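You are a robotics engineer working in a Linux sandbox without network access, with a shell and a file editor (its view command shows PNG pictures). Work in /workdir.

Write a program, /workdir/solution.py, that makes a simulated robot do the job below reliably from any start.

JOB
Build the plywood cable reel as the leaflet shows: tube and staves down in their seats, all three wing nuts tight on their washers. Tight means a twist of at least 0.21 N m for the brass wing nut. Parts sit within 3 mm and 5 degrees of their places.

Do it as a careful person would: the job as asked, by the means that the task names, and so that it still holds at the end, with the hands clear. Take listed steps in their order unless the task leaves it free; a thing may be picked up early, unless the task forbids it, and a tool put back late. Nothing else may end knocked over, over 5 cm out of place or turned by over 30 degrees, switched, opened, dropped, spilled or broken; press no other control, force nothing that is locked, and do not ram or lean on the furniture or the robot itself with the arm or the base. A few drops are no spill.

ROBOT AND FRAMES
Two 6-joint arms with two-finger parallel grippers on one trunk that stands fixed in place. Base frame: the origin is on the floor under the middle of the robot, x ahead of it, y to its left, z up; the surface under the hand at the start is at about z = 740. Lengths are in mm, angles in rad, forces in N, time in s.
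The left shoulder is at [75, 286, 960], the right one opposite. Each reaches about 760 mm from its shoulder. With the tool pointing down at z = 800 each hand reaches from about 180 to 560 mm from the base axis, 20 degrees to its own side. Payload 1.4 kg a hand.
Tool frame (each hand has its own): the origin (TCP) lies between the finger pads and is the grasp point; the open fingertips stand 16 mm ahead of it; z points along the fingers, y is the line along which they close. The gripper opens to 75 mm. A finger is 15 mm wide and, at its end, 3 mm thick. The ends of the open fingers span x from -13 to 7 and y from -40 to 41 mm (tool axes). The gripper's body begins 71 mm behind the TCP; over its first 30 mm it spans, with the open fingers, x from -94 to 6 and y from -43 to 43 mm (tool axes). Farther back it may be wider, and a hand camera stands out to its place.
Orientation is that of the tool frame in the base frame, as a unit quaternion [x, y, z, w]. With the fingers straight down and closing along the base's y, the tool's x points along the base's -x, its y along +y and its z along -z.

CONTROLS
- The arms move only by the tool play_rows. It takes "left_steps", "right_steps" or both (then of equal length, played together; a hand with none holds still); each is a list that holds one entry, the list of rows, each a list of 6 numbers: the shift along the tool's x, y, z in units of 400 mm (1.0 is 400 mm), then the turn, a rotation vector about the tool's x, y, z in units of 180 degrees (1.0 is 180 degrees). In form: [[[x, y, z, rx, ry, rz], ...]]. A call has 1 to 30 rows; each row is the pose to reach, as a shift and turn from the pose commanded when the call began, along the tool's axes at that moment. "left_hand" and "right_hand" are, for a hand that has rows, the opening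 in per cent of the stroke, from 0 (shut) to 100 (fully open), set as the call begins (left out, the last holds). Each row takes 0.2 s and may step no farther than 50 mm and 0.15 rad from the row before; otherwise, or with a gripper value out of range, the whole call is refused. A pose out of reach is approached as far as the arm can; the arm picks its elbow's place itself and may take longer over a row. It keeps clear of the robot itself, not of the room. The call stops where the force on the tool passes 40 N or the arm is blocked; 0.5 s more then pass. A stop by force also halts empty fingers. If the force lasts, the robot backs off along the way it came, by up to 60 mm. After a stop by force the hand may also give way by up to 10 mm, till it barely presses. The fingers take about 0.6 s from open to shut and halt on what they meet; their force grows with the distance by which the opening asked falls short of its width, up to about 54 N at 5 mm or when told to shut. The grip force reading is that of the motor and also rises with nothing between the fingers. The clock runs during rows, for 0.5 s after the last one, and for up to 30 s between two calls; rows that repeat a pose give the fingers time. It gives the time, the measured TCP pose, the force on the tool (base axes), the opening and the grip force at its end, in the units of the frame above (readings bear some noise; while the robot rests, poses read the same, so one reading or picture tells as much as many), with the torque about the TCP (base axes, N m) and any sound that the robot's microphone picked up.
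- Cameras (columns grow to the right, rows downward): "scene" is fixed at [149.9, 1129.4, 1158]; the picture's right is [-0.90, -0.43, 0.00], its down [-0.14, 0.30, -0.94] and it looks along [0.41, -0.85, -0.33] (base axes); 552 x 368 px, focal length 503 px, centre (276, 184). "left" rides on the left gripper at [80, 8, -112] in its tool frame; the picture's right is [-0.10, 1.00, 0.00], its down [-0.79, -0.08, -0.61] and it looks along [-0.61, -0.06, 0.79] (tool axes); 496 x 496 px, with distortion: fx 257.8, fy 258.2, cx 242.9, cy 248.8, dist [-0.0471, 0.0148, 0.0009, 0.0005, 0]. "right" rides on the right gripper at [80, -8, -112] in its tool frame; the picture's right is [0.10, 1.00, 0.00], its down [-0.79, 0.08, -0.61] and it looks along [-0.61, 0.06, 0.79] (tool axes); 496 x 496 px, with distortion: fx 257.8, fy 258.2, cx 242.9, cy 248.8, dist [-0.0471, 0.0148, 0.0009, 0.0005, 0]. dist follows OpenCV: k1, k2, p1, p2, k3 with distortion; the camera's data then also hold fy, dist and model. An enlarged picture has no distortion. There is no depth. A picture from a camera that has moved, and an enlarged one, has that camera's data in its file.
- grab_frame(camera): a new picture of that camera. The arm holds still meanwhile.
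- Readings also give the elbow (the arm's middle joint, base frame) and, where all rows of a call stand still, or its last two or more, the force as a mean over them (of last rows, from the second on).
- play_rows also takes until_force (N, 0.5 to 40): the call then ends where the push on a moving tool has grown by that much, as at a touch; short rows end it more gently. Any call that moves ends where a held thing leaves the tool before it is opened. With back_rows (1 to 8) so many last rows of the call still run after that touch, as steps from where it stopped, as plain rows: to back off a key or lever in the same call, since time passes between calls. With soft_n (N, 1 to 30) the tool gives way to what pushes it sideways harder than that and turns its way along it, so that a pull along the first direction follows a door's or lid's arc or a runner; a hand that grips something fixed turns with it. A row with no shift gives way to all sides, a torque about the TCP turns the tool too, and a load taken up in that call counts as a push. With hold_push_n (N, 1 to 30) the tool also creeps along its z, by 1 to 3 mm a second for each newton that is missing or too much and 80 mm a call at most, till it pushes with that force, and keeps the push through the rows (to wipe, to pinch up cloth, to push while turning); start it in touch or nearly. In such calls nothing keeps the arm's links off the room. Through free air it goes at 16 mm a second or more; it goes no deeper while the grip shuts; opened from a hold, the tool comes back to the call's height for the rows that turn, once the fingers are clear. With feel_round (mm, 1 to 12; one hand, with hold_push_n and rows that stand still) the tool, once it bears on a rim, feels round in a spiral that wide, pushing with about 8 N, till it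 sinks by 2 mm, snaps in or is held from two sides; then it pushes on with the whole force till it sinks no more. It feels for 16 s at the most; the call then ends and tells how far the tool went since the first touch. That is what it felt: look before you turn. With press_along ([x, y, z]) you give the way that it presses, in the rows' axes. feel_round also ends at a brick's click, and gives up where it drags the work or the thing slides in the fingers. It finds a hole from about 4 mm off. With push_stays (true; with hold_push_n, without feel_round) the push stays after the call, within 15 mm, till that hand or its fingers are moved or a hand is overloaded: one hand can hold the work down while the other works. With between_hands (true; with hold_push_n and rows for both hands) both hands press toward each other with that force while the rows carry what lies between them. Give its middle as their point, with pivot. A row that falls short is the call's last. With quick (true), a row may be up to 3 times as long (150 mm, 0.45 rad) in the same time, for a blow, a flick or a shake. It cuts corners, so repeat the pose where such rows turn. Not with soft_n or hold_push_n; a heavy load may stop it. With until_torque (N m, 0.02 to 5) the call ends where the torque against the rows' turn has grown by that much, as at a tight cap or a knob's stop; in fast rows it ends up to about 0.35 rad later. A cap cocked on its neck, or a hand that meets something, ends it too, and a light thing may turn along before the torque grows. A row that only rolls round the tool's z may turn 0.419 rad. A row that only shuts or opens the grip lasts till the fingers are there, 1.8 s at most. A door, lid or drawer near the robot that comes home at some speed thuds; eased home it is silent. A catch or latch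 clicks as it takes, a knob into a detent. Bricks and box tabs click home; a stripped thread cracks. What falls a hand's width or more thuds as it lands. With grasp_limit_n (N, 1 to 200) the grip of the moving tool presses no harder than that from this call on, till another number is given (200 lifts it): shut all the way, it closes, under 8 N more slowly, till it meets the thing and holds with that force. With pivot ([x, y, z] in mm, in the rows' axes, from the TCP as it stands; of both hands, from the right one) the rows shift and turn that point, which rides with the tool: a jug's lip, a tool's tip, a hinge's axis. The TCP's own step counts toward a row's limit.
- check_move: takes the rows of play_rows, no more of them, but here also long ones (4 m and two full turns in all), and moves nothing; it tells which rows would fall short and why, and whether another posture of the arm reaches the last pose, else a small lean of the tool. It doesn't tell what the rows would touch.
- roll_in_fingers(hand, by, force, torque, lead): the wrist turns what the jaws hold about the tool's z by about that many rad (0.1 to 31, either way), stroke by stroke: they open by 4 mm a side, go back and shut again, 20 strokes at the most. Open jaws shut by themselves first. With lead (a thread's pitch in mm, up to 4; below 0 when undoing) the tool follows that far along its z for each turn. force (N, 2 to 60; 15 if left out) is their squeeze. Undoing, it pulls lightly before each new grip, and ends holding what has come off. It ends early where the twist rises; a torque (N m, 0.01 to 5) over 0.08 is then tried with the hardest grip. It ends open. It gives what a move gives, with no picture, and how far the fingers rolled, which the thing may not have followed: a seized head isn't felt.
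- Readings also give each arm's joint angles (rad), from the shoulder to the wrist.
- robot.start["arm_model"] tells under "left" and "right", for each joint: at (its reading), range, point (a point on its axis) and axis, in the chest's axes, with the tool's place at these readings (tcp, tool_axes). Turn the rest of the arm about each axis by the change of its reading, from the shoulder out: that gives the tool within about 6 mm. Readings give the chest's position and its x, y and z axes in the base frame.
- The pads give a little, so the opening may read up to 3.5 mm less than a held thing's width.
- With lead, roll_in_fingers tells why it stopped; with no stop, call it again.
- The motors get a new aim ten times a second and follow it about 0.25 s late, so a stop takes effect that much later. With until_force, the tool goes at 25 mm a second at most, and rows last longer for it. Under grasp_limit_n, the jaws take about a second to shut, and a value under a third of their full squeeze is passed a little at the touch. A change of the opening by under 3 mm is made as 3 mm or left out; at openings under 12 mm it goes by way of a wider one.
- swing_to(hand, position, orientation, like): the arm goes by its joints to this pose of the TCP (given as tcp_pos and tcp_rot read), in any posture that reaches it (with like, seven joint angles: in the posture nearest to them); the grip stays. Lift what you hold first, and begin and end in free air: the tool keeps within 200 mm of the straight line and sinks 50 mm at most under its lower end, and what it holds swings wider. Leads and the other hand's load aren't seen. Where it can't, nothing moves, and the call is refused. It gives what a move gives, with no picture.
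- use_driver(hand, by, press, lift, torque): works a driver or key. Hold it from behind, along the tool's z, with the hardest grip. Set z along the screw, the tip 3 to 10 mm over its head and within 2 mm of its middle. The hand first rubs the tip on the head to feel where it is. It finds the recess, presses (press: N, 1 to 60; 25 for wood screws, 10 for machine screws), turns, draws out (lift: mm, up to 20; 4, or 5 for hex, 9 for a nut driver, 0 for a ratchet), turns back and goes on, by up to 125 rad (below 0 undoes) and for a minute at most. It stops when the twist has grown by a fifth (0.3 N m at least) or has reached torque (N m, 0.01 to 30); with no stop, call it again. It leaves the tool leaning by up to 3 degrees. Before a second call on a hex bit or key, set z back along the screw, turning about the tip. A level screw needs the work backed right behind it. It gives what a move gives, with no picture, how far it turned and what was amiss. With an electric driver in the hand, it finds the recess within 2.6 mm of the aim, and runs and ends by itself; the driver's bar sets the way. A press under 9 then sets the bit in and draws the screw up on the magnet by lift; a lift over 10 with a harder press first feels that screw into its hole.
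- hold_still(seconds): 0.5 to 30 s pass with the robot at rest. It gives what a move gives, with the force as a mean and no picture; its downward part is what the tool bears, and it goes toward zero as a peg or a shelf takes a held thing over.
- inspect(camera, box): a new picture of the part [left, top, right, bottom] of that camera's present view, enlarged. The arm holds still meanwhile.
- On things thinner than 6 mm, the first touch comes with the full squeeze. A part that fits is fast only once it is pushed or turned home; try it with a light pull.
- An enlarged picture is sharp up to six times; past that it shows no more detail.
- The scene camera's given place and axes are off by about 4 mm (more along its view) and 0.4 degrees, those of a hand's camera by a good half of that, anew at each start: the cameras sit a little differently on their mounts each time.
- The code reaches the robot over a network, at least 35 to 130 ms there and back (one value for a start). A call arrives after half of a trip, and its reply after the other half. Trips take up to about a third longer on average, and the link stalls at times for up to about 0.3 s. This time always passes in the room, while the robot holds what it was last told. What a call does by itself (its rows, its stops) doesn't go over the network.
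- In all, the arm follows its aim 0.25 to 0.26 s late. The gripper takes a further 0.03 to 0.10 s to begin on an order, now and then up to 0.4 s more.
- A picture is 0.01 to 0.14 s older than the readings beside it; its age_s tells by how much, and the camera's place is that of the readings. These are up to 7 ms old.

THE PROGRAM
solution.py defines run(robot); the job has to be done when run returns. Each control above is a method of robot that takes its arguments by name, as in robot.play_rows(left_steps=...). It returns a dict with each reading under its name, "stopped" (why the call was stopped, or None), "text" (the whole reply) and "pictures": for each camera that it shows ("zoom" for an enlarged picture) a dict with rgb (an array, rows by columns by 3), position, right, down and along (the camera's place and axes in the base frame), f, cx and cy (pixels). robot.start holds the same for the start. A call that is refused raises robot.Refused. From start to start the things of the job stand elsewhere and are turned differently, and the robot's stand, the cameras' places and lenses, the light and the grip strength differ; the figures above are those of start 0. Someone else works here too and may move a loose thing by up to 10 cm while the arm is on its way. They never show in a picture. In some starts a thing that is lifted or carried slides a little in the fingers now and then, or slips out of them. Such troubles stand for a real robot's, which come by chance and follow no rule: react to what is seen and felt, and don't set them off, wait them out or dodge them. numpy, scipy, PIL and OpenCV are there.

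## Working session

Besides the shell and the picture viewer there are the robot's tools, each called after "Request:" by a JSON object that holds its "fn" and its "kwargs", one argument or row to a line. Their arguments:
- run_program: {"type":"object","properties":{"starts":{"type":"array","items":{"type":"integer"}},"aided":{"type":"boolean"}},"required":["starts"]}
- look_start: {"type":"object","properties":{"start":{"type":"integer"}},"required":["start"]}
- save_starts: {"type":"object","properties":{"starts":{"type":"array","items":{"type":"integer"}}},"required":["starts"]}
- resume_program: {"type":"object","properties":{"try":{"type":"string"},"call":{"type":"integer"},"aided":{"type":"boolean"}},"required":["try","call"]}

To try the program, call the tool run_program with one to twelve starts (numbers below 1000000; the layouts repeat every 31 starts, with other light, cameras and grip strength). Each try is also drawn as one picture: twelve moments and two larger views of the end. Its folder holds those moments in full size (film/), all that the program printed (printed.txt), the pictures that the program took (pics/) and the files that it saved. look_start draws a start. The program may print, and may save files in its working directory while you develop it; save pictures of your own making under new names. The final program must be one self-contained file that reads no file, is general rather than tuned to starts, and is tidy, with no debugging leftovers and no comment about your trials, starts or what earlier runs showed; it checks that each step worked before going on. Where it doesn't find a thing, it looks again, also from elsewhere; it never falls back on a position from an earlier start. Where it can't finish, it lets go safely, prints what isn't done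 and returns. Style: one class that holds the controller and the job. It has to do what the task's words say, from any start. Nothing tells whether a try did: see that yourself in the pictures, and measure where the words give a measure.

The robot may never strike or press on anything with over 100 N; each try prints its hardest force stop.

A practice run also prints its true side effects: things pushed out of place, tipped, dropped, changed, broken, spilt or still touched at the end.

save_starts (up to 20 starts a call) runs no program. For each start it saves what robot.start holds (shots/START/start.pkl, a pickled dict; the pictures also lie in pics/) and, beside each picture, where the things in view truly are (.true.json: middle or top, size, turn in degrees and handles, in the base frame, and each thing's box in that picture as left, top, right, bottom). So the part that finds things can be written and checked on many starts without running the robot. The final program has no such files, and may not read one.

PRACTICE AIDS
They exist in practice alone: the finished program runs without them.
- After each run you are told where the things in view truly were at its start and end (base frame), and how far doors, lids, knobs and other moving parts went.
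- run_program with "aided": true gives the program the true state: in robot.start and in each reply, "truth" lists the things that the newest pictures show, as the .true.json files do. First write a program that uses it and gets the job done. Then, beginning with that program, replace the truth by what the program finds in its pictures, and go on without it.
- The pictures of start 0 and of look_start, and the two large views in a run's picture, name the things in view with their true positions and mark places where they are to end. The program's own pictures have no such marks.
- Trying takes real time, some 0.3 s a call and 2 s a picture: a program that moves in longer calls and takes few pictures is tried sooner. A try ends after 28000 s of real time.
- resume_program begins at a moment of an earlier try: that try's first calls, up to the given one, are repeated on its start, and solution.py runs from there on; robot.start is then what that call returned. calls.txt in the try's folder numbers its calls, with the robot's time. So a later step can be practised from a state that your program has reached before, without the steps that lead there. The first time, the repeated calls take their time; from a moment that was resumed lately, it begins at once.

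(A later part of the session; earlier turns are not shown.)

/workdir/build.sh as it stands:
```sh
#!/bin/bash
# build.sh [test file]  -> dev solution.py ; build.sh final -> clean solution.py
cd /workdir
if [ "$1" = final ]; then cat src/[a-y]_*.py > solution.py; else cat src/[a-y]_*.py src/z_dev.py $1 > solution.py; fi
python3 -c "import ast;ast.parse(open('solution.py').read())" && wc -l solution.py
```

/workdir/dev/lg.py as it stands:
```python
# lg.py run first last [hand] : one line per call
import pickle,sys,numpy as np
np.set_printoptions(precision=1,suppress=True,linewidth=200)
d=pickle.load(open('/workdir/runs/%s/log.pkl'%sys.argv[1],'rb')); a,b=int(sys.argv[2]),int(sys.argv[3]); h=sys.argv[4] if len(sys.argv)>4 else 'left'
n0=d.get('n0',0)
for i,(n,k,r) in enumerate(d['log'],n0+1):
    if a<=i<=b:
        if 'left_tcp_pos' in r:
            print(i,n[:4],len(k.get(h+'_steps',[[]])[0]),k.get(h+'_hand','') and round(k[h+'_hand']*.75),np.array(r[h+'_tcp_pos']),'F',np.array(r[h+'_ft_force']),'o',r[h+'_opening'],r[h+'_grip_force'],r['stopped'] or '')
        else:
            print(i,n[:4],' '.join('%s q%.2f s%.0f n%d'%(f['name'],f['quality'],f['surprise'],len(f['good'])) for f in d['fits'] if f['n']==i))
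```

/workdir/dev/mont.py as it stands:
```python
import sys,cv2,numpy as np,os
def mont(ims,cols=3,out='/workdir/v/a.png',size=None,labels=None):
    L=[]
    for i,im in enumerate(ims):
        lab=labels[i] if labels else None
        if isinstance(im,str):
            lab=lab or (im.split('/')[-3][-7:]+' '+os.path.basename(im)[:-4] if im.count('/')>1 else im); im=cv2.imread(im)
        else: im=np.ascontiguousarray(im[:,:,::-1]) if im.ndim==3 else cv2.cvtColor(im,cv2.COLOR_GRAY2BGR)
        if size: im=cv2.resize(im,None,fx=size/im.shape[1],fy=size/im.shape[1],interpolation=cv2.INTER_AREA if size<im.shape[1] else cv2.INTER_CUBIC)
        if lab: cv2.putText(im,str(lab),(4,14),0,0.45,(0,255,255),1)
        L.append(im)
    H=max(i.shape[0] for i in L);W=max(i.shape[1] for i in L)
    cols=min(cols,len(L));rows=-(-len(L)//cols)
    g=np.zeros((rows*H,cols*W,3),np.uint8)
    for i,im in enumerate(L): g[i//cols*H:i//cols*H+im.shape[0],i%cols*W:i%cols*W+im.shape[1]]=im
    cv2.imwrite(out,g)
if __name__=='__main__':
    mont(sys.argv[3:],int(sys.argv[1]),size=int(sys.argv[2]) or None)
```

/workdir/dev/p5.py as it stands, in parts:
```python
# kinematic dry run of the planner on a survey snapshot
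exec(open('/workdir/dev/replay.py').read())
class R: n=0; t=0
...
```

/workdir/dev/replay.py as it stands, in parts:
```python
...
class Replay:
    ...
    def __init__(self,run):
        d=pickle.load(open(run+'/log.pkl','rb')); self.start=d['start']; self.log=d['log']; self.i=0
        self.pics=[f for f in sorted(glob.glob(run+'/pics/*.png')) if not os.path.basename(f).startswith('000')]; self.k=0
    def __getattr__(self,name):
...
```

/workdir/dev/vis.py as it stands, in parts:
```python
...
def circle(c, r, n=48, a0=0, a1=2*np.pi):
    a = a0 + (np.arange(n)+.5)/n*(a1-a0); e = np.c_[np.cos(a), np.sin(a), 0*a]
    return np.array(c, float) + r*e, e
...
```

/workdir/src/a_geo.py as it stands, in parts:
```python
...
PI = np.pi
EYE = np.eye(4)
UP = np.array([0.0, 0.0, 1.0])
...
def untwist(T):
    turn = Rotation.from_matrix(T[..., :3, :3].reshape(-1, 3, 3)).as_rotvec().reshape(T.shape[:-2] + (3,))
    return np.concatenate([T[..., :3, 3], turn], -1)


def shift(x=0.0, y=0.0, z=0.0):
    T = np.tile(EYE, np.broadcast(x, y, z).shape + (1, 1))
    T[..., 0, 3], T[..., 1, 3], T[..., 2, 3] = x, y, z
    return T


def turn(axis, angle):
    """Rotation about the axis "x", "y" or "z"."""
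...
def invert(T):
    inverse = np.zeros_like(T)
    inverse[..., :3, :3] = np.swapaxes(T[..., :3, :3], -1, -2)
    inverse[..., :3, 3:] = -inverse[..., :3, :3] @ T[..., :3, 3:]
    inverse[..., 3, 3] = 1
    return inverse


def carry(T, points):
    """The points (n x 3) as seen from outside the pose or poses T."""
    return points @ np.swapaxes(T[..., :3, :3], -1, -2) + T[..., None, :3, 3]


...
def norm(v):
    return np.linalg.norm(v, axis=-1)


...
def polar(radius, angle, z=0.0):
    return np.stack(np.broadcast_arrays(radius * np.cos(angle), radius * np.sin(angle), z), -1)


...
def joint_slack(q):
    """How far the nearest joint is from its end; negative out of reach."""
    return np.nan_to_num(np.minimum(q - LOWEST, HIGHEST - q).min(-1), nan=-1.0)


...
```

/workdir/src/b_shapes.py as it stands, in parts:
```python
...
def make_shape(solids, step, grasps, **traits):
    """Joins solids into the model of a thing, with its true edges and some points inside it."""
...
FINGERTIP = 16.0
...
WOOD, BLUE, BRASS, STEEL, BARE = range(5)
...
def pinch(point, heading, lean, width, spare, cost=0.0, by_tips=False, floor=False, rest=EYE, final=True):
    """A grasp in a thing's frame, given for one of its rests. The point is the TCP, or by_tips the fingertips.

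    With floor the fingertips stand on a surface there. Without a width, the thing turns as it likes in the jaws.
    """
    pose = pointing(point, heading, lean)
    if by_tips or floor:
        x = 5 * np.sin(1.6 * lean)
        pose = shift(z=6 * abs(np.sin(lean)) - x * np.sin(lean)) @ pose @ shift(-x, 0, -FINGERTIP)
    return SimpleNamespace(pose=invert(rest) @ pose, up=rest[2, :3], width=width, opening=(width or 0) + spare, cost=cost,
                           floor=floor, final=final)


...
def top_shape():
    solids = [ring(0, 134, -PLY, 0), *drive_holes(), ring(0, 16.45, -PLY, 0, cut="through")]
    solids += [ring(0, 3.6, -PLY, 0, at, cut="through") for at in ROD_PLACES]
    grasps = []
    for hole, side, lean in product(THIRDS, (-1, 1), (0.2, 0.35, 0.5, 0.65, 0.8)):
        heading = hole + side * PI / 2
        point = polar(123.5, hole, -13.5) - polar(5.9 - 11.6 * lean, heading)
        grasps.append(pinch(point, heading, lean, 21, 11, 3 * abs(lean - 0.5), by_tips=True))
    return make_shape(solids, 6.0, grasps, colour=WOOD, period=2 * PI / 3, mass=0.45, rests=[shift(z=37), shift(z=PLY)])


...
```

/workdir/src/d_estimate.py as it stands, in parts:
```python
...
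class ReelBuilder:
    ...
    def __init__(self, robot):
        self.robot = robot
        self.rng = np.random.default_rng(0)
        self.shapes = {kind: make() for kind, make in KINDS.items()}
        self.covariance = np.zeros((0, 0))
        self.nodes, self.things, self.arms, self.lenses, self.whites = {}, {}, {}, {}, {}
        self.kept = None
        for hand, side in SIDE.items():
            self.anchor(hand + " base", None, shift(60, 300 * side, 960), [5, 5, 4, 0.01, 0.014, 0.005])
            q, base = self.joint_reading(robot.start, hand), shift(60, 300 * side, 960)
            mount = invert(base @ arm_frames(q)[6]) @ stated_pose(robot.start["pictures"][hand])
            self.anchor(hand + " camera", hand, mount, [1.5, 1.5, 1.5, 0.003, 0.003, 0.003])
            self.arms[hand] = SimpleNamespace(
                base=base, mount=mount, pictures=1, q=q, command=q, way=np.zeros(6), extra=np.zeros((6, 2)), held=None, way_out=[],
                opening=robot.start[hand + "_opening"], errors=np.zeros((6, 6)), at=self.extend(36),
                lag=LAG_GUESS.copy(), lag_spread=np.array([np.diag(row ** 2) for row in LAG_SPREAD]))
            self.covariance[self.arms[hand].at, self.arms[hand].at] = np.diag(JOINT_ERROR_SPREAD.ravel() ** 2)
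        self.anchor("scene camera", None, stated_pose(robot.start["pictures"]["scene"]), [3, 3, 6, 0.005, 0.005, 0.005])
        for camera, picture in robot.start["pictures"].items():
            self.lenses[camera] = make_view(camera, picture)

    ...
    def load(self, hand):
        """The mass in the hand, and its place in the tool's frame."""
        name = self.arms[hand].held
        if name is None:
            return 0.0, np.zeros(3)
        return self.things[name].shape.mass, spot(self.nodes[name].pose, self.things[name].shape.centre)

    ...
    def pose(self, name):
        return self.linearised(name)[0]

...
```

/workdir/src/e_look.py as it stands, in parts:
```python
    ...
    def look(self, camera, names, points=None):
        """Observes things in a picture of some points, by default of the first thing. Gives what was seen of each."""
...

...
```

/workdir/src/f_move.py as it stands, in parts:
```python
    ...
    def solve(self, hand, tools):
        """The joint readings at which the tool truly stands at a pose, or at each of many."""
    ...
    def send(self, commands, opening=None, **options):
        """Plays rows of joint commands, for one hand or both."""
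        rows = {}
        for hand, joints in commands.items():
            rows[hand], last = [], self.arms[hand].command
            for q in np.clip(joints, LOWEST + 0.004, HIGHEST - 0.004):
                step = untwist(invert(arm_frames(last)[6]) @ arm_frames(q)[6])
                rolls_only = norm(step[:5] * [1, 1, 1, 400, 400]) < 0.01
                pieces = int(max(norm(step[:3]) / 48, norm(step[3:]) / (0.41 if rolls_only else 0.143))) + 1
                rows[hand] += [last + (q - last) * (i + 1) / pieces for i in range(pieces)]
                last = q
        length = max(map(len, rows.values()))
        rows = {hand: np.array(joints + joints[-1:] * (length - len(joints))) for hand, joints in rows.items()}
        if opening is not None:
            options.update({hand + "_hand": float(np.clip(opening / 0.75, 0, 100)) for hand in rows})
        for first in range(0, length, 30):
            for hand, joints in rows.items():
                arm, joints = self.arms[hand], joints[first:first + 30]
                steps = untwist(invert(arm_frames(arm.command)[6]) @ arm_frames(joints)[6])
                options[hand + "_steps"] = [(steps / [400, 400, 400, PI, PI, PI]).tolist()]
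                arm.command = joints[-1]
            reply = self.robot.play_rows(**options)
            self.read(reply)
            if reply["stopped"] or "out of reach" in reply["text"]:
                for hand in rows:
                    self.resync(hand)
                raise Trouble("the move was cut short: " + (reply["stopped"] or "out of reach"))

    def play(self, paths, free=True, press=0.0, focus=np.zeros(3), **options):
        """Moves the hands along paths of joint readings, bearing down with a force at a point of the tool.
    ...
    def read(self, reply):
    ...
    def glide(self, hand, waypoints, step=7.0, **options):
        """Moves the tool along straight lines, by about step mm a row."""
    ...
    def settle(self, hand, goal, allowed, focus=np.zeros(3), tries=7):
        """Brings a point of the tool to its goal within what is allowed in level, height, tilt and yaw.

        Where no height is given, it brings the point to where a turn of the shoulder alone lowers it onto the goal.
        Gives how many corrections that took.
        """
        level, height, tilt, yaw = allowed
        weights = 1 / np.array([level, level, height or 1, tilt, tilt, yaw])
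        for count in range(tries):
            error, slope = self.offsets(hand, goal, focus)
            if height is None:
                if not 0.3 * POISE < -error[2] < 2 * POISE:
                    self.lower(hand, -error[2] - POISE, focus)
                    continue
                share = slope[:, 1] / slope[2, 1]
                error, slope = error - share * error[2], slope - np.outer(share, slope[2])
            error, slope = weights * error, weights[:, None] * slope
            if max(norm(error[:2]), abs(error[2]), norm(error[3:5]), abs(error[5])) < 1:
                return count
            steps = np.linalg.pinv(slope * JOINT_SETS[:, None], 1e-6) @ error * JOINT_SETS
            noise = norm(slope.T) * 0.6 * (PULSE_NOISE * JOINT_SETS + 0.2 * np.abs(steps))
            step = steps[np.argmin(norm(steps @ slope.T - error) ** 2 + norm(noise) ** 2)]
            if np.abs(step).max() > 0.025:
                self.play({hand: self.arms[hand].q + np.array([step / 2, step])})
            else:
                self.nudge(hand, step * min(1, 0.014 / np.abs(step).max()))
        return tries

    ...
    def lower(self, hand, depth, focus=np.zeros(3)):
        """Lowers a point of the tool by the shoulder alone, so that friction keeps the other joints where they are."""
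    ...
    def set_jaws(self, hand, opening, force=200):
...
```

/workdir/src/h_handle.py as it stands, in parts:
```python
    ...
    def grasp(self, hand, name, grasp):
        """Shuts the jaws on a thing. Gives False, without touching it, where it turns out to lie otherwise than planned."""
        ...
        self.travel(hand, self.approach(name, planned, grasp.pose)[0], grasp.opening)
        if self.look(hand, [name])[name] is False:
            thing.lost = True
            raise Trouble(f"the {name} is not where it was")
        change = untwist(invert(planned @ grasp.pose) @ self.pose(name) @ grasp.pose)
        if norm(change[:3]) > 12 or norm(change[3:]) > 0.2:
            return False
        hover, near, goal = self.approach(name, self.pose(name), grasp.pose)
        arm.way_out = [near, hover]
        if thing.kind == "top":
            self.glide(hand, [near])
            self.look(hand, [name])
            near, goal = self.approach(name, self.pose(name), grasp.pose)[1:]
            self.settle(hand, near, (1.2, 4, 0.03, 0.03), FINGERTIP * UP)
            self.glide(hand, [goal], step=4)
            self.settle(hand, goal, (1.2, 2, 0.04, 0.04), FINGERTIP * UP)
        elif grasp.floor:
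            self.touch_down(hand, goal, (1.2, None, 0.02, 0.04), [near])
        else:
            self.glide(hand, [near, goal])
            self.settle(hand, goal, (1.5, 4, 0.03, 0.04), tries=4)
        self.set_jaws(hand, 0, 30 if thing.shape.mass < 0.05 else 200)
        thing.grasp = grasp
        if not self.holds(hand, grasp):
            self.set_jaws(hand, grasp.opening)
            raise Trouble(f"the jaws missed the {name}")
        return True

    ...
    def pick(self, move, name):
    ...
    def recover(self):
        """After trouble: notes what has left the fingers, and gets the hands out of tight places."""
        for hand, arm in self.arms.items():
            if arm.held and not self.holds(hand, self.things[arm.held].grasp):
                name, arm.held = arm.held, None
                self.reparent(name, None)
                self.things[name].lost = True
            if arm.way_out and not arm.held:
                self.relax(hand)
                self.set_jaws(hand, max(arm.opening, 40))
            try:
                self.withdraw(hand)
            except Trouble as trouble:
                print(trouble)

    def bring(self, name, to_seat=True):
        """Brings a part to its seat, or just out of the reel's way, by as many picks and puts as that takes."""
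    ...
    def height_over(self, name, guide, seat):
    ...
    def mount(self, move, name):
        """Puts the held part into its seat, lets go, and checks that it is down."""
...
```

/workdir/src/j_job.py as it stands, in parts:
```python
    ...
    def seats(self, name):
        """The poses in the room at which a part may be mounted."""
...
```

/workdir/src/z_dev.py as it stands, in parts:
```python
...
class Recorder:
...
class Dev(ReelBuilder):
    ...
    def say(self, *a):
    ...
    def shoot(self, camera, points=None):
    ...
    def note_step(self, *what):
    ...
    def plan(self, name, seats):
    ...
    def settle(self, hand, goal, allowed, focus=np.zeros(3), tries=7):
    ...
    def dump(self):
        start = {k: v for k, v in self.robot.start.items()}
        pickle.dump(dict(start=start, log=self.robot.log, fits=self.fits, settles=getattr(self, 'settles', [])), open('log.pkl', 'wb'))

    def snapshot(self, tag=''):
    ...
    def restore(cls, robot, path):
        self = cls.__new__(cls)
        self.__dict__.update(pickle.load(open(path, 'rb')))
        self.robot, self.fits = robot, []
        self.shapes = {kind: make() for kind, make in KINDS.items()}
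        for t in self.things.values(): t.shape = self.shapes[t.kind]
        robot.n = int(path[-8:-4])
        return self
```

View /workdir/v/a.png

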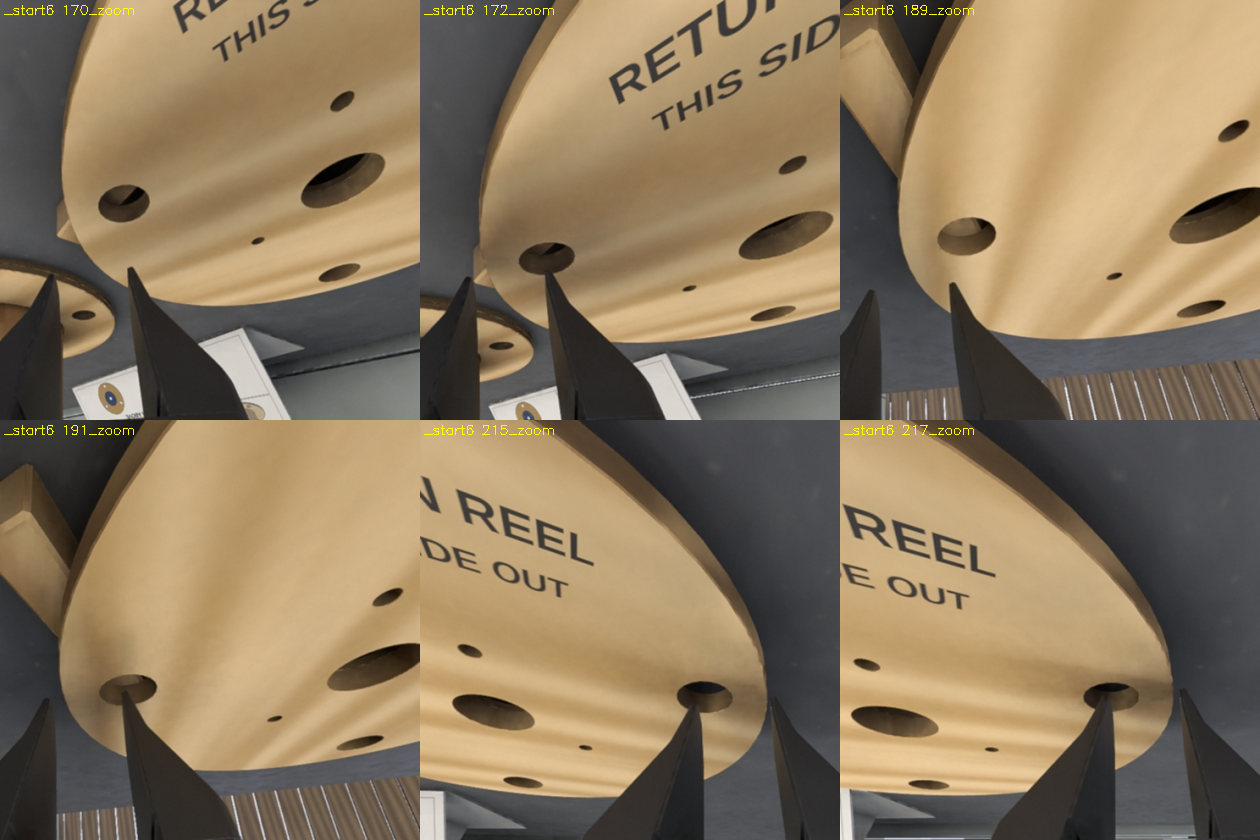

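```bash
cd /workdir
python3 - <<'E'
p='/workdir/src/b_shapes.py'; s=open(p).read()
a=s.index('    grasps = []\n    for hole'); b=s.index('    return make_shape(solids, 6.0, grasps, colour=WOOD, period=2 * PI / 3, mass=0.45')
s=s[:a]+'''    grasps = [pinch(polar(7.8 * lean - 4.4, heading, -10.0), heading, lean, 18.5, -14, 4 * abs(lean - 0.35), by_tips=True)
              for heading in HEADINGS for lean in (0.2, 0.35, 0.5, 0.65, 0.8)]
'''+s[b:]
s=s.replace('''    With floor the fingertips stand on a surface there. Without a width, the thing turns as it likes in the jaws.
''','''    With floor the fingertips stand on a surface there. Without a width, the thing turns as it likes in the jaws. The jaws
    come wider by spare; where that is negative, they hold by spreading in a hole.
''')
s=s.replace('''floor=floor, final=final)''','''shut=75 * (spare < 0), floor=floor, final=final)''')
open(p,'w').write(s)
p='/workdir/src/h_handle.py'; s=open(p).read()
s=s.replace('self.set_jaws(hand, 0, 30 if','self.set_jaws(hand, grasp.shut, 30 if')
s=s.replace('''                self.set_jaws(hand, max(arm.opening, 40))
''','''                self.set_jaws(hand, arm.clear)
''')
s=s.replace('''        arm.way_out = [near, hover]
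        if thing.kind''','''        arm.way_out, arm.clear = [near, hover], grasp.opening
        if thing.kind''')
s=s.replace('''            self.settle(hand, near, (1.2, 4, 0.03, 0.03), FINGERTIP * UP)
            self.glide(hand, [goal], step=4)
            self.settle(hand, goal, (1.2, 2, 0.04, 0.04), FINGERTIP * UP)
''','''            self.glide(hand, [goal], step=4)
            self.settle(hand, goal, (1.5, 1.5, 0.04, 0.04), FINGERTIP * UP)
''')
open(p,'w').write(s)
p='/workdir/src/d_estimate.py'; s=open(p).read()
s=s.replace('way_out=[],','way_out=[], clear=75,')
open(p,'w').write(s)
p='/workdir/src/f_move.py'; s=open(p).read()
s=s.replace('step * min(1, 0.014 / np.abs(step).max())','step * 0.014 / max(0.014, np.abs(step).max())')
open(p,'w').write(s)
p='/workdir/src/z_dev.py'; s=open(p).read()
s=s.replace("        robot.n = int(path[-8:-4])","        robot.n = self.n0 = int(path[-8:-4])").replace("dict(start=start, log=","dict(n0=getattr(self, 'n0', 0), start=start, log=")
s+='''
def resumed(robot, *runs):
    """Restores the snapshot that belongs to the moment at which the program is resumed."""
    import glob
    for run in runs:
        for path in sorted(glob.glob('/workdir/runs/%s/snap_*.pkl' % run)):
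            state = pickle.load(open(path, 'rb'))
            if abs(state.get('stamp', -9) - robot.start.get('t', state.get('stamp', 0))) < 1.5 or run.endswith(path[-8:-4]):
                return Dev.restore(Recorder(robot), path)
'''
s=s[:s.index('\ndef resumed')]
open(p,'w').write(s)
E
cat > dev/t_top.py <<'E'
def run(robot):
    b = Dev.restore(Recorder(robot), '/workdir/runs/014_start6/snap_0143.pkl')
    try:
        for a in b.arms.values(): a.clear = 75
        m = b.plan('top', b.seats('top')); b.pick(m, 'top'); b.say('opening', b.arms['left'].opening, untwist(b.nodes['top'].pose @ m.grasp.pose))
        b.shoot('scene', carry(b.pose('top'), b.shapes['top'].outline))
        b.snapshot('held')
        m = b.plan('top', b.seats('top')); b.mount(m, 'top'); b.snapshot('top')
        b.shoot('scene', carry(b.pose('top'), b.shapes['top'].outline))
    except Exception:
        traceback.print_exc(limit=-3)
    finally:
        b.dump()
E
./build.sh dev/t_top.py
```

```text
2075 solution.py
```

Request:
{"fn": "resume_program", "kwargs": {
  "try": "014_start6",
  "call": 143,
  "aided": true
}}

```text
start 6: the program ran to its end; ended at 245 s after 26 calls; force stops 0; side effects: none; picture: runs/015_start6/film.png
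truly, at the start (base frame, mm): bottom flange with tie rods middle [430.0, 224.0, 820.0], turned -87.0 degrees; arbor tube middle [607.0, 238.0, 808.0], turned -102.0 degrees; drum stave middle [293.0, -270.0, 803.0], turned -143.0 degrees; drum stave middle [386.0, -182.0, 803.0], turned 0.0 degrees; drum stave middle [564.0, -226.0, 803.0], turned 102.0 degrees; top flange middle [437.0, 551.0, 768.0], turned 79.0 degrees; hub plate middle [517.0, 5.0, 748.0], turned 178.0 degrees; wide washer middle [391.0, 12.0, 757.0], turned -94.0 degrees; wide washer middle [389.0, -32.0, 757.0], turned -94.0 degrees; wide washer middle [386.0, -76.0, 757.0], turned -94.0 degrees; brass wing nut middle [246.0, 22.0, 745.0], turned 11.0 degrees; brass wing nut middle [572.0, -122.0, 745.0], turned -46.0 degrees; brass wing nut middle [223.0, -126.0, 745.0], turned -115.0 degrees; hardware board middle [354.0, -30.0, 748.0], turned -94.0 degrees; flange rest middle [457.0, 496.0, 752.0], turned -79.0 degrees
truly, at the end (base frame, mm): bottom flange with tie rods middle [430.0, 224.0, 820.0], turned -87.0 degrees; arbor tube middle [430.0, 224.0, 814.0], turned 148.0 degrees; drum stave middle [405.0, 176.0, 809.0], turned -117.0 degrees; drum stave middle [400.0, 270.0, 809.0], turned 123.0 degrees; drum stave middle [484.0, 227.0, 809.0], turned 3.0 degrees; top flange middle [430.0, 224.0, 875.0], turned 33.0 degrees; hub plate middle [517.0, 5.0, 748.0], turned 178.0 degrees; wide washer middle [391.0, 12.0, 757.0], turned -94.0 degrees; wide washer middle [389.0, -32.0, 757.0], turned -94.0 degrees; wide washer middle [386.0, -76.0, 757.0], turned -94.0 degrees; brass wing nut middle [246.0, 22.0, 745.0], turned 11.0 degrees; brass wing nut middle [572.0, -122.0,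 745.0], turned -46.0 degrees; brass wing nut middle [223.0, -126.0, 745.0], turned -115.0 degrees; hardware board middle [354.0, -30.0, 748.0], turned -94.0 degrees; flange rest middle [457.0, 496.0, 752.0], turned -79.0 degrees; leaflet middle [803.0, 210.0, 873.0], turned -83.0 degrees
[143 0s] plan top l96/3 0s
[151 226s] opening 20.7 [ 0.82 -0.35 -0.03  0.    0.01 -0.  ]
[152 226s] SNAP held
[152 226s] plan top l120/2 0s
[162 238s] top lowered -9.72
[163 240s] top pressed 6.05
[168 244s] top seated [-0.37  0.21 -0.23  0.16 -0.   -0.02]
[168 244s] SNAP top
```

```bash
cd /workdir && python3 - <<'E'
p='/workdir/src/f_move.py'; s=open(p).read()
s=s.replace('''                rolls_only = norm(step[:5] * [1, 1, 1, 400, 400]) < 0.01
                pieces = int(max(norm(step[:3]) / 48, norm(step[3:]) / (0.41 if rolls_only else 0.143))) + 1
''','''                pieces = int(max(norm(step[:3]) / 48, norm(step[3:]) / 0.143) / (3 if options.get("quick") else 1)) + 1
''')
open(p,'w').write(s)
E
cat > src/i_nuts.py <<'E'
    # ------------------------------------------------------------ wing nuts

    def swing(self, hand, rod, height, grasp, angles):
        """The joint readings at which the tool holds a nut on a rod, at a height over the rod's tip, turned by angles."""
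        return self.solve(hand, self.pose(rod) @ shift(z=height) @ turn("z", angles) @ grasp)

    def screw_on(self, hand, name, rod):
        arm, thing = self.arms[hand], self.things[name]
        focus = self.nodes[name].pose[:3, 3]
        self.lower(hand, self.height_over(name, rod, EYE) + 5, focus)
        state = lambda: untwist(invert(self.pose(rod)) @ self.pose(name))
        self.note_step("lowered", state())
        self.look(hand, [name, rod])
        self.note_step("seen", state())
        grasp, start = invert(self.nodes[name].pose), state()[5]
        angles = start - np.arange(0, 4.2, 0.13)
        path = self.swing(hand, rod, -1.5, grasp, angles)
        count = np.cumprod(joint_slack(path) > 0.03).sum()
        self.play({hand: path[:count]}, free=False, press=4, focus=focus)
        self.note_step("turned", count * 0.13, state())
        self.look(hand, [name, rod])
        self.note_step("seen", state())
        self.play({hand: arm.q[None]}, free=False, press=-4, focus=focus)
        self.note_step("pulled", state())
        self.look(hand, [name, rod])
        self.snapshot("first")
        self.rod, self.end = rod, angles[count - 1]

E
cat > dev/t_top.py <<'E'
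def run(robot):
    b = Dev.restore(Recorder(robot), '/workdir/runs/015_start6/snap_0168.pkl')
    try:
        for name in ['hub', 'washer 0', 'washer 1', 'washer 2', 'nut 0']:
            b.bring(name); b.snapshot(name)
    except Exception:
        traceback.print_exc(limit=-3)
    finally:
        b.dump()
E
./build.sh dev/t_top.py; tail -3 runs/015_start6/calls.txt; head -2 runs/015_start6/calls.txt
```

```text
2098 solution.py
167 244.5 s inspect
168 244.7 s inspect
169 245.0 s inspect
1 3.1 s play_rows
2 3.2 s grab_frame
```

Request:
{"fn": "resume_program", "kwargs": {
  "try": "015_start6",
  "call": 168,
  "aided": true
}}

```text
start 6: the program ran to its end; ended at 467 s after 106 calls; force stops 0; side effects: none; picture: runs/016_start6/film.png
truly, at the start (base frame, mm): bottom flange with tie rods middle [430.0, 224.0, 820.0], turned -87.0 degrees; arbor tube middle [607.0, 238.0, 808.0], turned -102.0 degrees; drum stave middle [293.0, -270.0, 803.0], turned -143.0 degrees; drum stave middle [386.0, -182.0, 803.0], turned 0.0 degrees; drum stave middle [564.0, -226.0, 803.0], turned 102.0 degrees; top flange middle [437.0, 551.0, 768.0], turned 79.0 degrees; hub plate middle [517.0, 5.0, 748.0], turned 178.0 degrees; wide washer middle [391.0, 12.0, 757.0], turned -94.0 degrees; wide washer middle [389.0, -32.0, 757.0], turned -94.0 degrees; wide washer middle [386.0, -76.0, 757.0], turned -94.0 degrees; brass wing nut middle [246.0, 22.0, 745.0], turned 11.0 degrees; brass wing nut middle [572.0, -122.0, 745.0], turned -46.0 degrees; brass wing nut middle [223.0, -126.0, 745.0], turned -115.0 degrees; hardware board middle [354.0, -30.0, 748.0], turned -94.0 degrees; flange rest middle [457.0, 496.0, 752.0], turned -79.0 degrees
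truly, at the end (base frame, mm): bottom flange with tie rods middle [430.0, 224.0, 820.0], turned -87.0 degrees; drum stave middle [405.0, 176.0, 809.0], turned -117.0 degrees; drum stave middle [400.0, 270.0, 809.0], turned 123.0 degrees; drum stave middle [484.0, 227.0, 809.0], turned 3.0 degrees; top flange middle [430.0, 224.0, 875.0], turned 33.0 degrees; hub plate middle [429.0, 225.0, 892.0], turned 153.0 degrees; wide washer middle [407.0, 13.0, 755.0], turned -104.0 degrees; wide washer middle [403.0, -8.0, 749.0], turned -113.0 degrees; wide washer middle [376.0, -104.0, 741.0], turned -102.0 degrees; brass wing nut middle [246.0, 22.0, 745.0], turned 11.0 degrees; brass wing nut middle [572.0, -122.0, 745.0], turned -46.0 degrees; brass wing nut middle [223.0, -126.0, 745.0], turned -115.0 degrees; hardware board middle [373.0, -22.0, 748.0], turned -92.0 degrees
[168 0s] plan hub l148/4 0s
[180 262s] plan hub l192/1 0s
[191 279s] hub lowered -10.22
[192 280s] hub pressed -0.81
[197 284s] hub seated [ 0.28  0.15 -1.14  0.26  0.03 -0.39]
[197 284s] SNAP hub
[197 284s] plan washer 0 l93/7 6s
the washer 0 is not where it was
[205 309s] plan washer 0 l21/7 5s
the jaws missed the washer 0
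[215 335s] plan washer 0 l15/6 5s
[217 341s] plan washer 0 r47/7 3s
the jaws missed the washer 0
[232 372s] plan washer 0 l86/8 3s
the jaws missed the washer 0
[243 400s] plan washer 0 r35/7 1s
the jaws missed the washer 0
[259 432s] plan washer 0 r41/7 2s
the washer 0 is not where it was
[265 441s] plan washer 0 l3/7 3s
the washer 0 is not where it was
[272 460s] plan washer 0 l99/7 3s
the washer 0 is not where it was
Traceback (most recent call last):
  File "solution.py", line 2094, in run
    b.bring(name); b.snapshot(name)
    ~~~~~~~^^^^^^
  File "solution.py", line 1775, in bring
    raise Trouble(f"the {name} could not be brought to its place")
<run_path>.Trouble: the washer 0 could not be brought to its place
```

```bash
cd /workdir && cat > dev/pv.py <<'E'
# pv.py run size cols n1 n2 ... : pictures of calls with fitted edges
import glob,sys,pickle,cv2,numpy as np
sys.path.insert(0,'/workdir/dev')
from mont import mont
run='/workdir/runs/'+sys.argv[1]; d=pickle.load(open(run+'/log.pkl','rb')); n0=d.get('n0',0)
f=[x for x in sorted(glob.glob(run+'/pics/*.png')) if '/000_' not in x]
shots=[i for i,(n,k,r) in enumerate(d['log'],n0+1) for _ in r.get('pictures',{})]
f=f[len(f)-len(shots):]; ims=[];labs=[]
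for a in sys.argv[4:]:
    n=int(a.strip('r')); 
    if n not in shots: n=min(shots,key=lambda s:abs(s-n))
    im=cv2.imread(f[shots.index(n)])[:,:,::-1].copy(); lab=str(n)
    for x in d['fits']:
        if x['n']==n and 'r' not in a:
            lab+=' %s %.2f'%(x['name'][:2],x['quality'])
            for u,g in zip(x['px'],x['good']): cv2.circle(im,(int(u[0]*4),int(u[1]*4)),4,(0,255,0) if g else (255,0,0),-1,cv2.LINE_AA,2)
    ims.append(im);labs.append(lab)
mont(ims,int(sys.argv[3]),size=int(sys.argv[2]),labels=labs)
E
python3 dev/lg.py 016_start6 198 216; python3 dev/pv.py 016_start6 400 3 199 202 203 205 207 217
```

```text
198 play 21 36 [396.1 -25.9 817.3] F [-8.1  5.1  0.9] o 36.3 0.1 
199 insp washer 0 q0.34 s0 n56
200 play 30  [ 268.5  442.7 1001.6] F [4.5 1.7 3.2] o 36.3 0.0 
201 play 1  [ 268.   443.2 1001.6] F [5.1 1.7 3. ] o 36.3 0.1 
202 play 0  [ 267.8  443.2 1001.4] F [4.1 1.6 2.7] o 36.3 0.1 
203 grab washer 0 q1.00 s0 n56
204 play 0  [ 267.6  443.2 1001.3] F [4.3 1.4 3.1] o 36.3 0.0 
205 grab washer 0 q1.00 s0 n56
206 play 0  [ 267.1  443.2 1000.9] F [2.6 1.7 2.5] o 36.3 0.1 
207 play 19 36 [377.2 -45.9 815.9] F [-5.3  8.7  0.6] o 36.3 0.0 
208 insp washer 0 q0.84 s9 n56
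209 play 9  [381.9 -45.1 774.9] F [ 0.8 -0.5  2.4] o 36.3 0.1 
210 play 5  [381.5 -45.3 773.9] F [-4.7  5.6  6.1] o 36.3 0.3 
211 play 1 0.0 [379.  -42.8 773.6] F [-4.2  4.4  6.8] o 0.0 1.9 
212 play 1 36 [384.8 -47.9 774.1] F [-4.6  4.7  5.5] o 35.9 0.1 
213 play 1  [385.4 -48.3 775.8] F [-2.7  2.9  0.1] o 35.9 0.0 
214 play 1 36 [385.4 -48.3 775.9] F [-2.2  3.4  0.6] o 35.9 0.3 
215 play 9  [375.2 -49.6 819.7] F [ 0.2  1.4 -3.2] o 35.9 0.0 
216 play 6 36 [370.6 -47.6 818.7] F [ 6.4 -8.2 -1.2] o 35.9 0.1 
```

View /workdir/v/a.png

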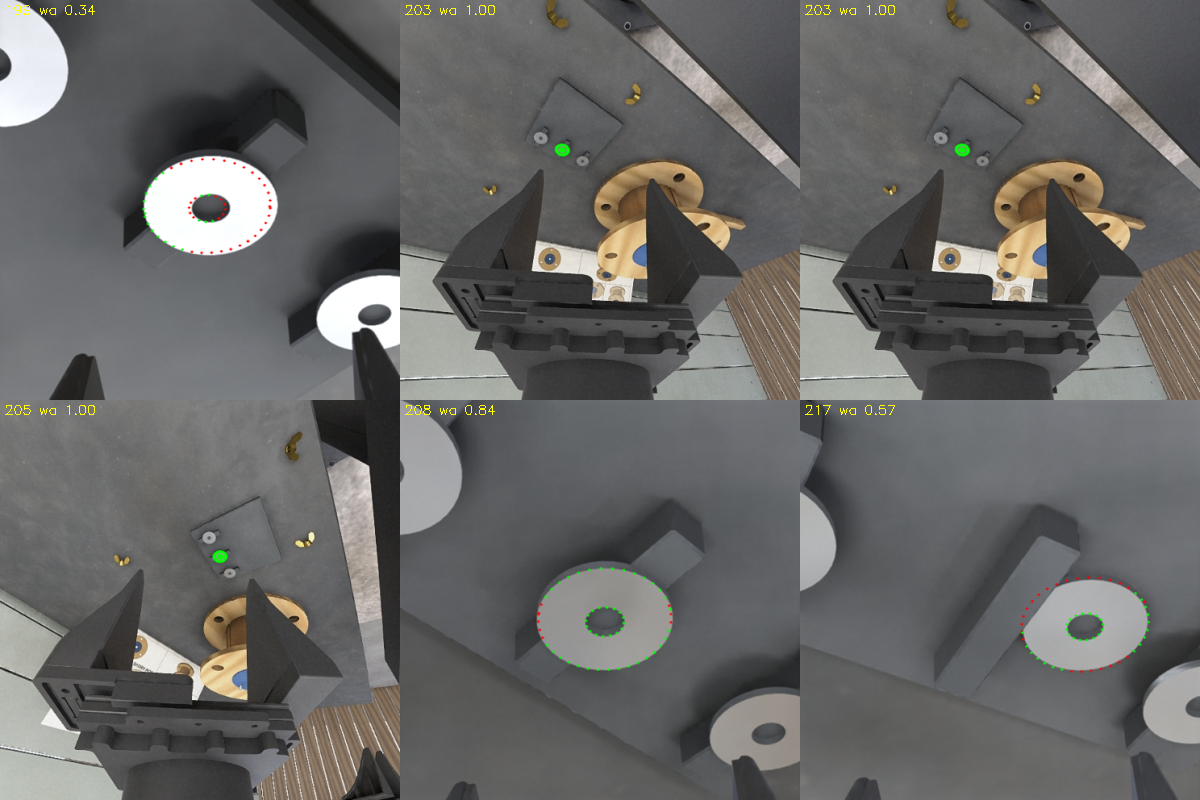

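```bash
cd /workdir; wc -l src/*.py
```

```text
   174 src/a_geo.py
   271 src/b_shapes.py
   189 src/c_vision.py
   195 src/d_estimate.py
   338 src/e_look.py
   223 src/f_move.py
   233 src/g_plan.py
   230 src/h_handle.py
    28 src/i_nuts.py
   120 src/j_job.py
    88 src/z_dev.py
  2089 total
```

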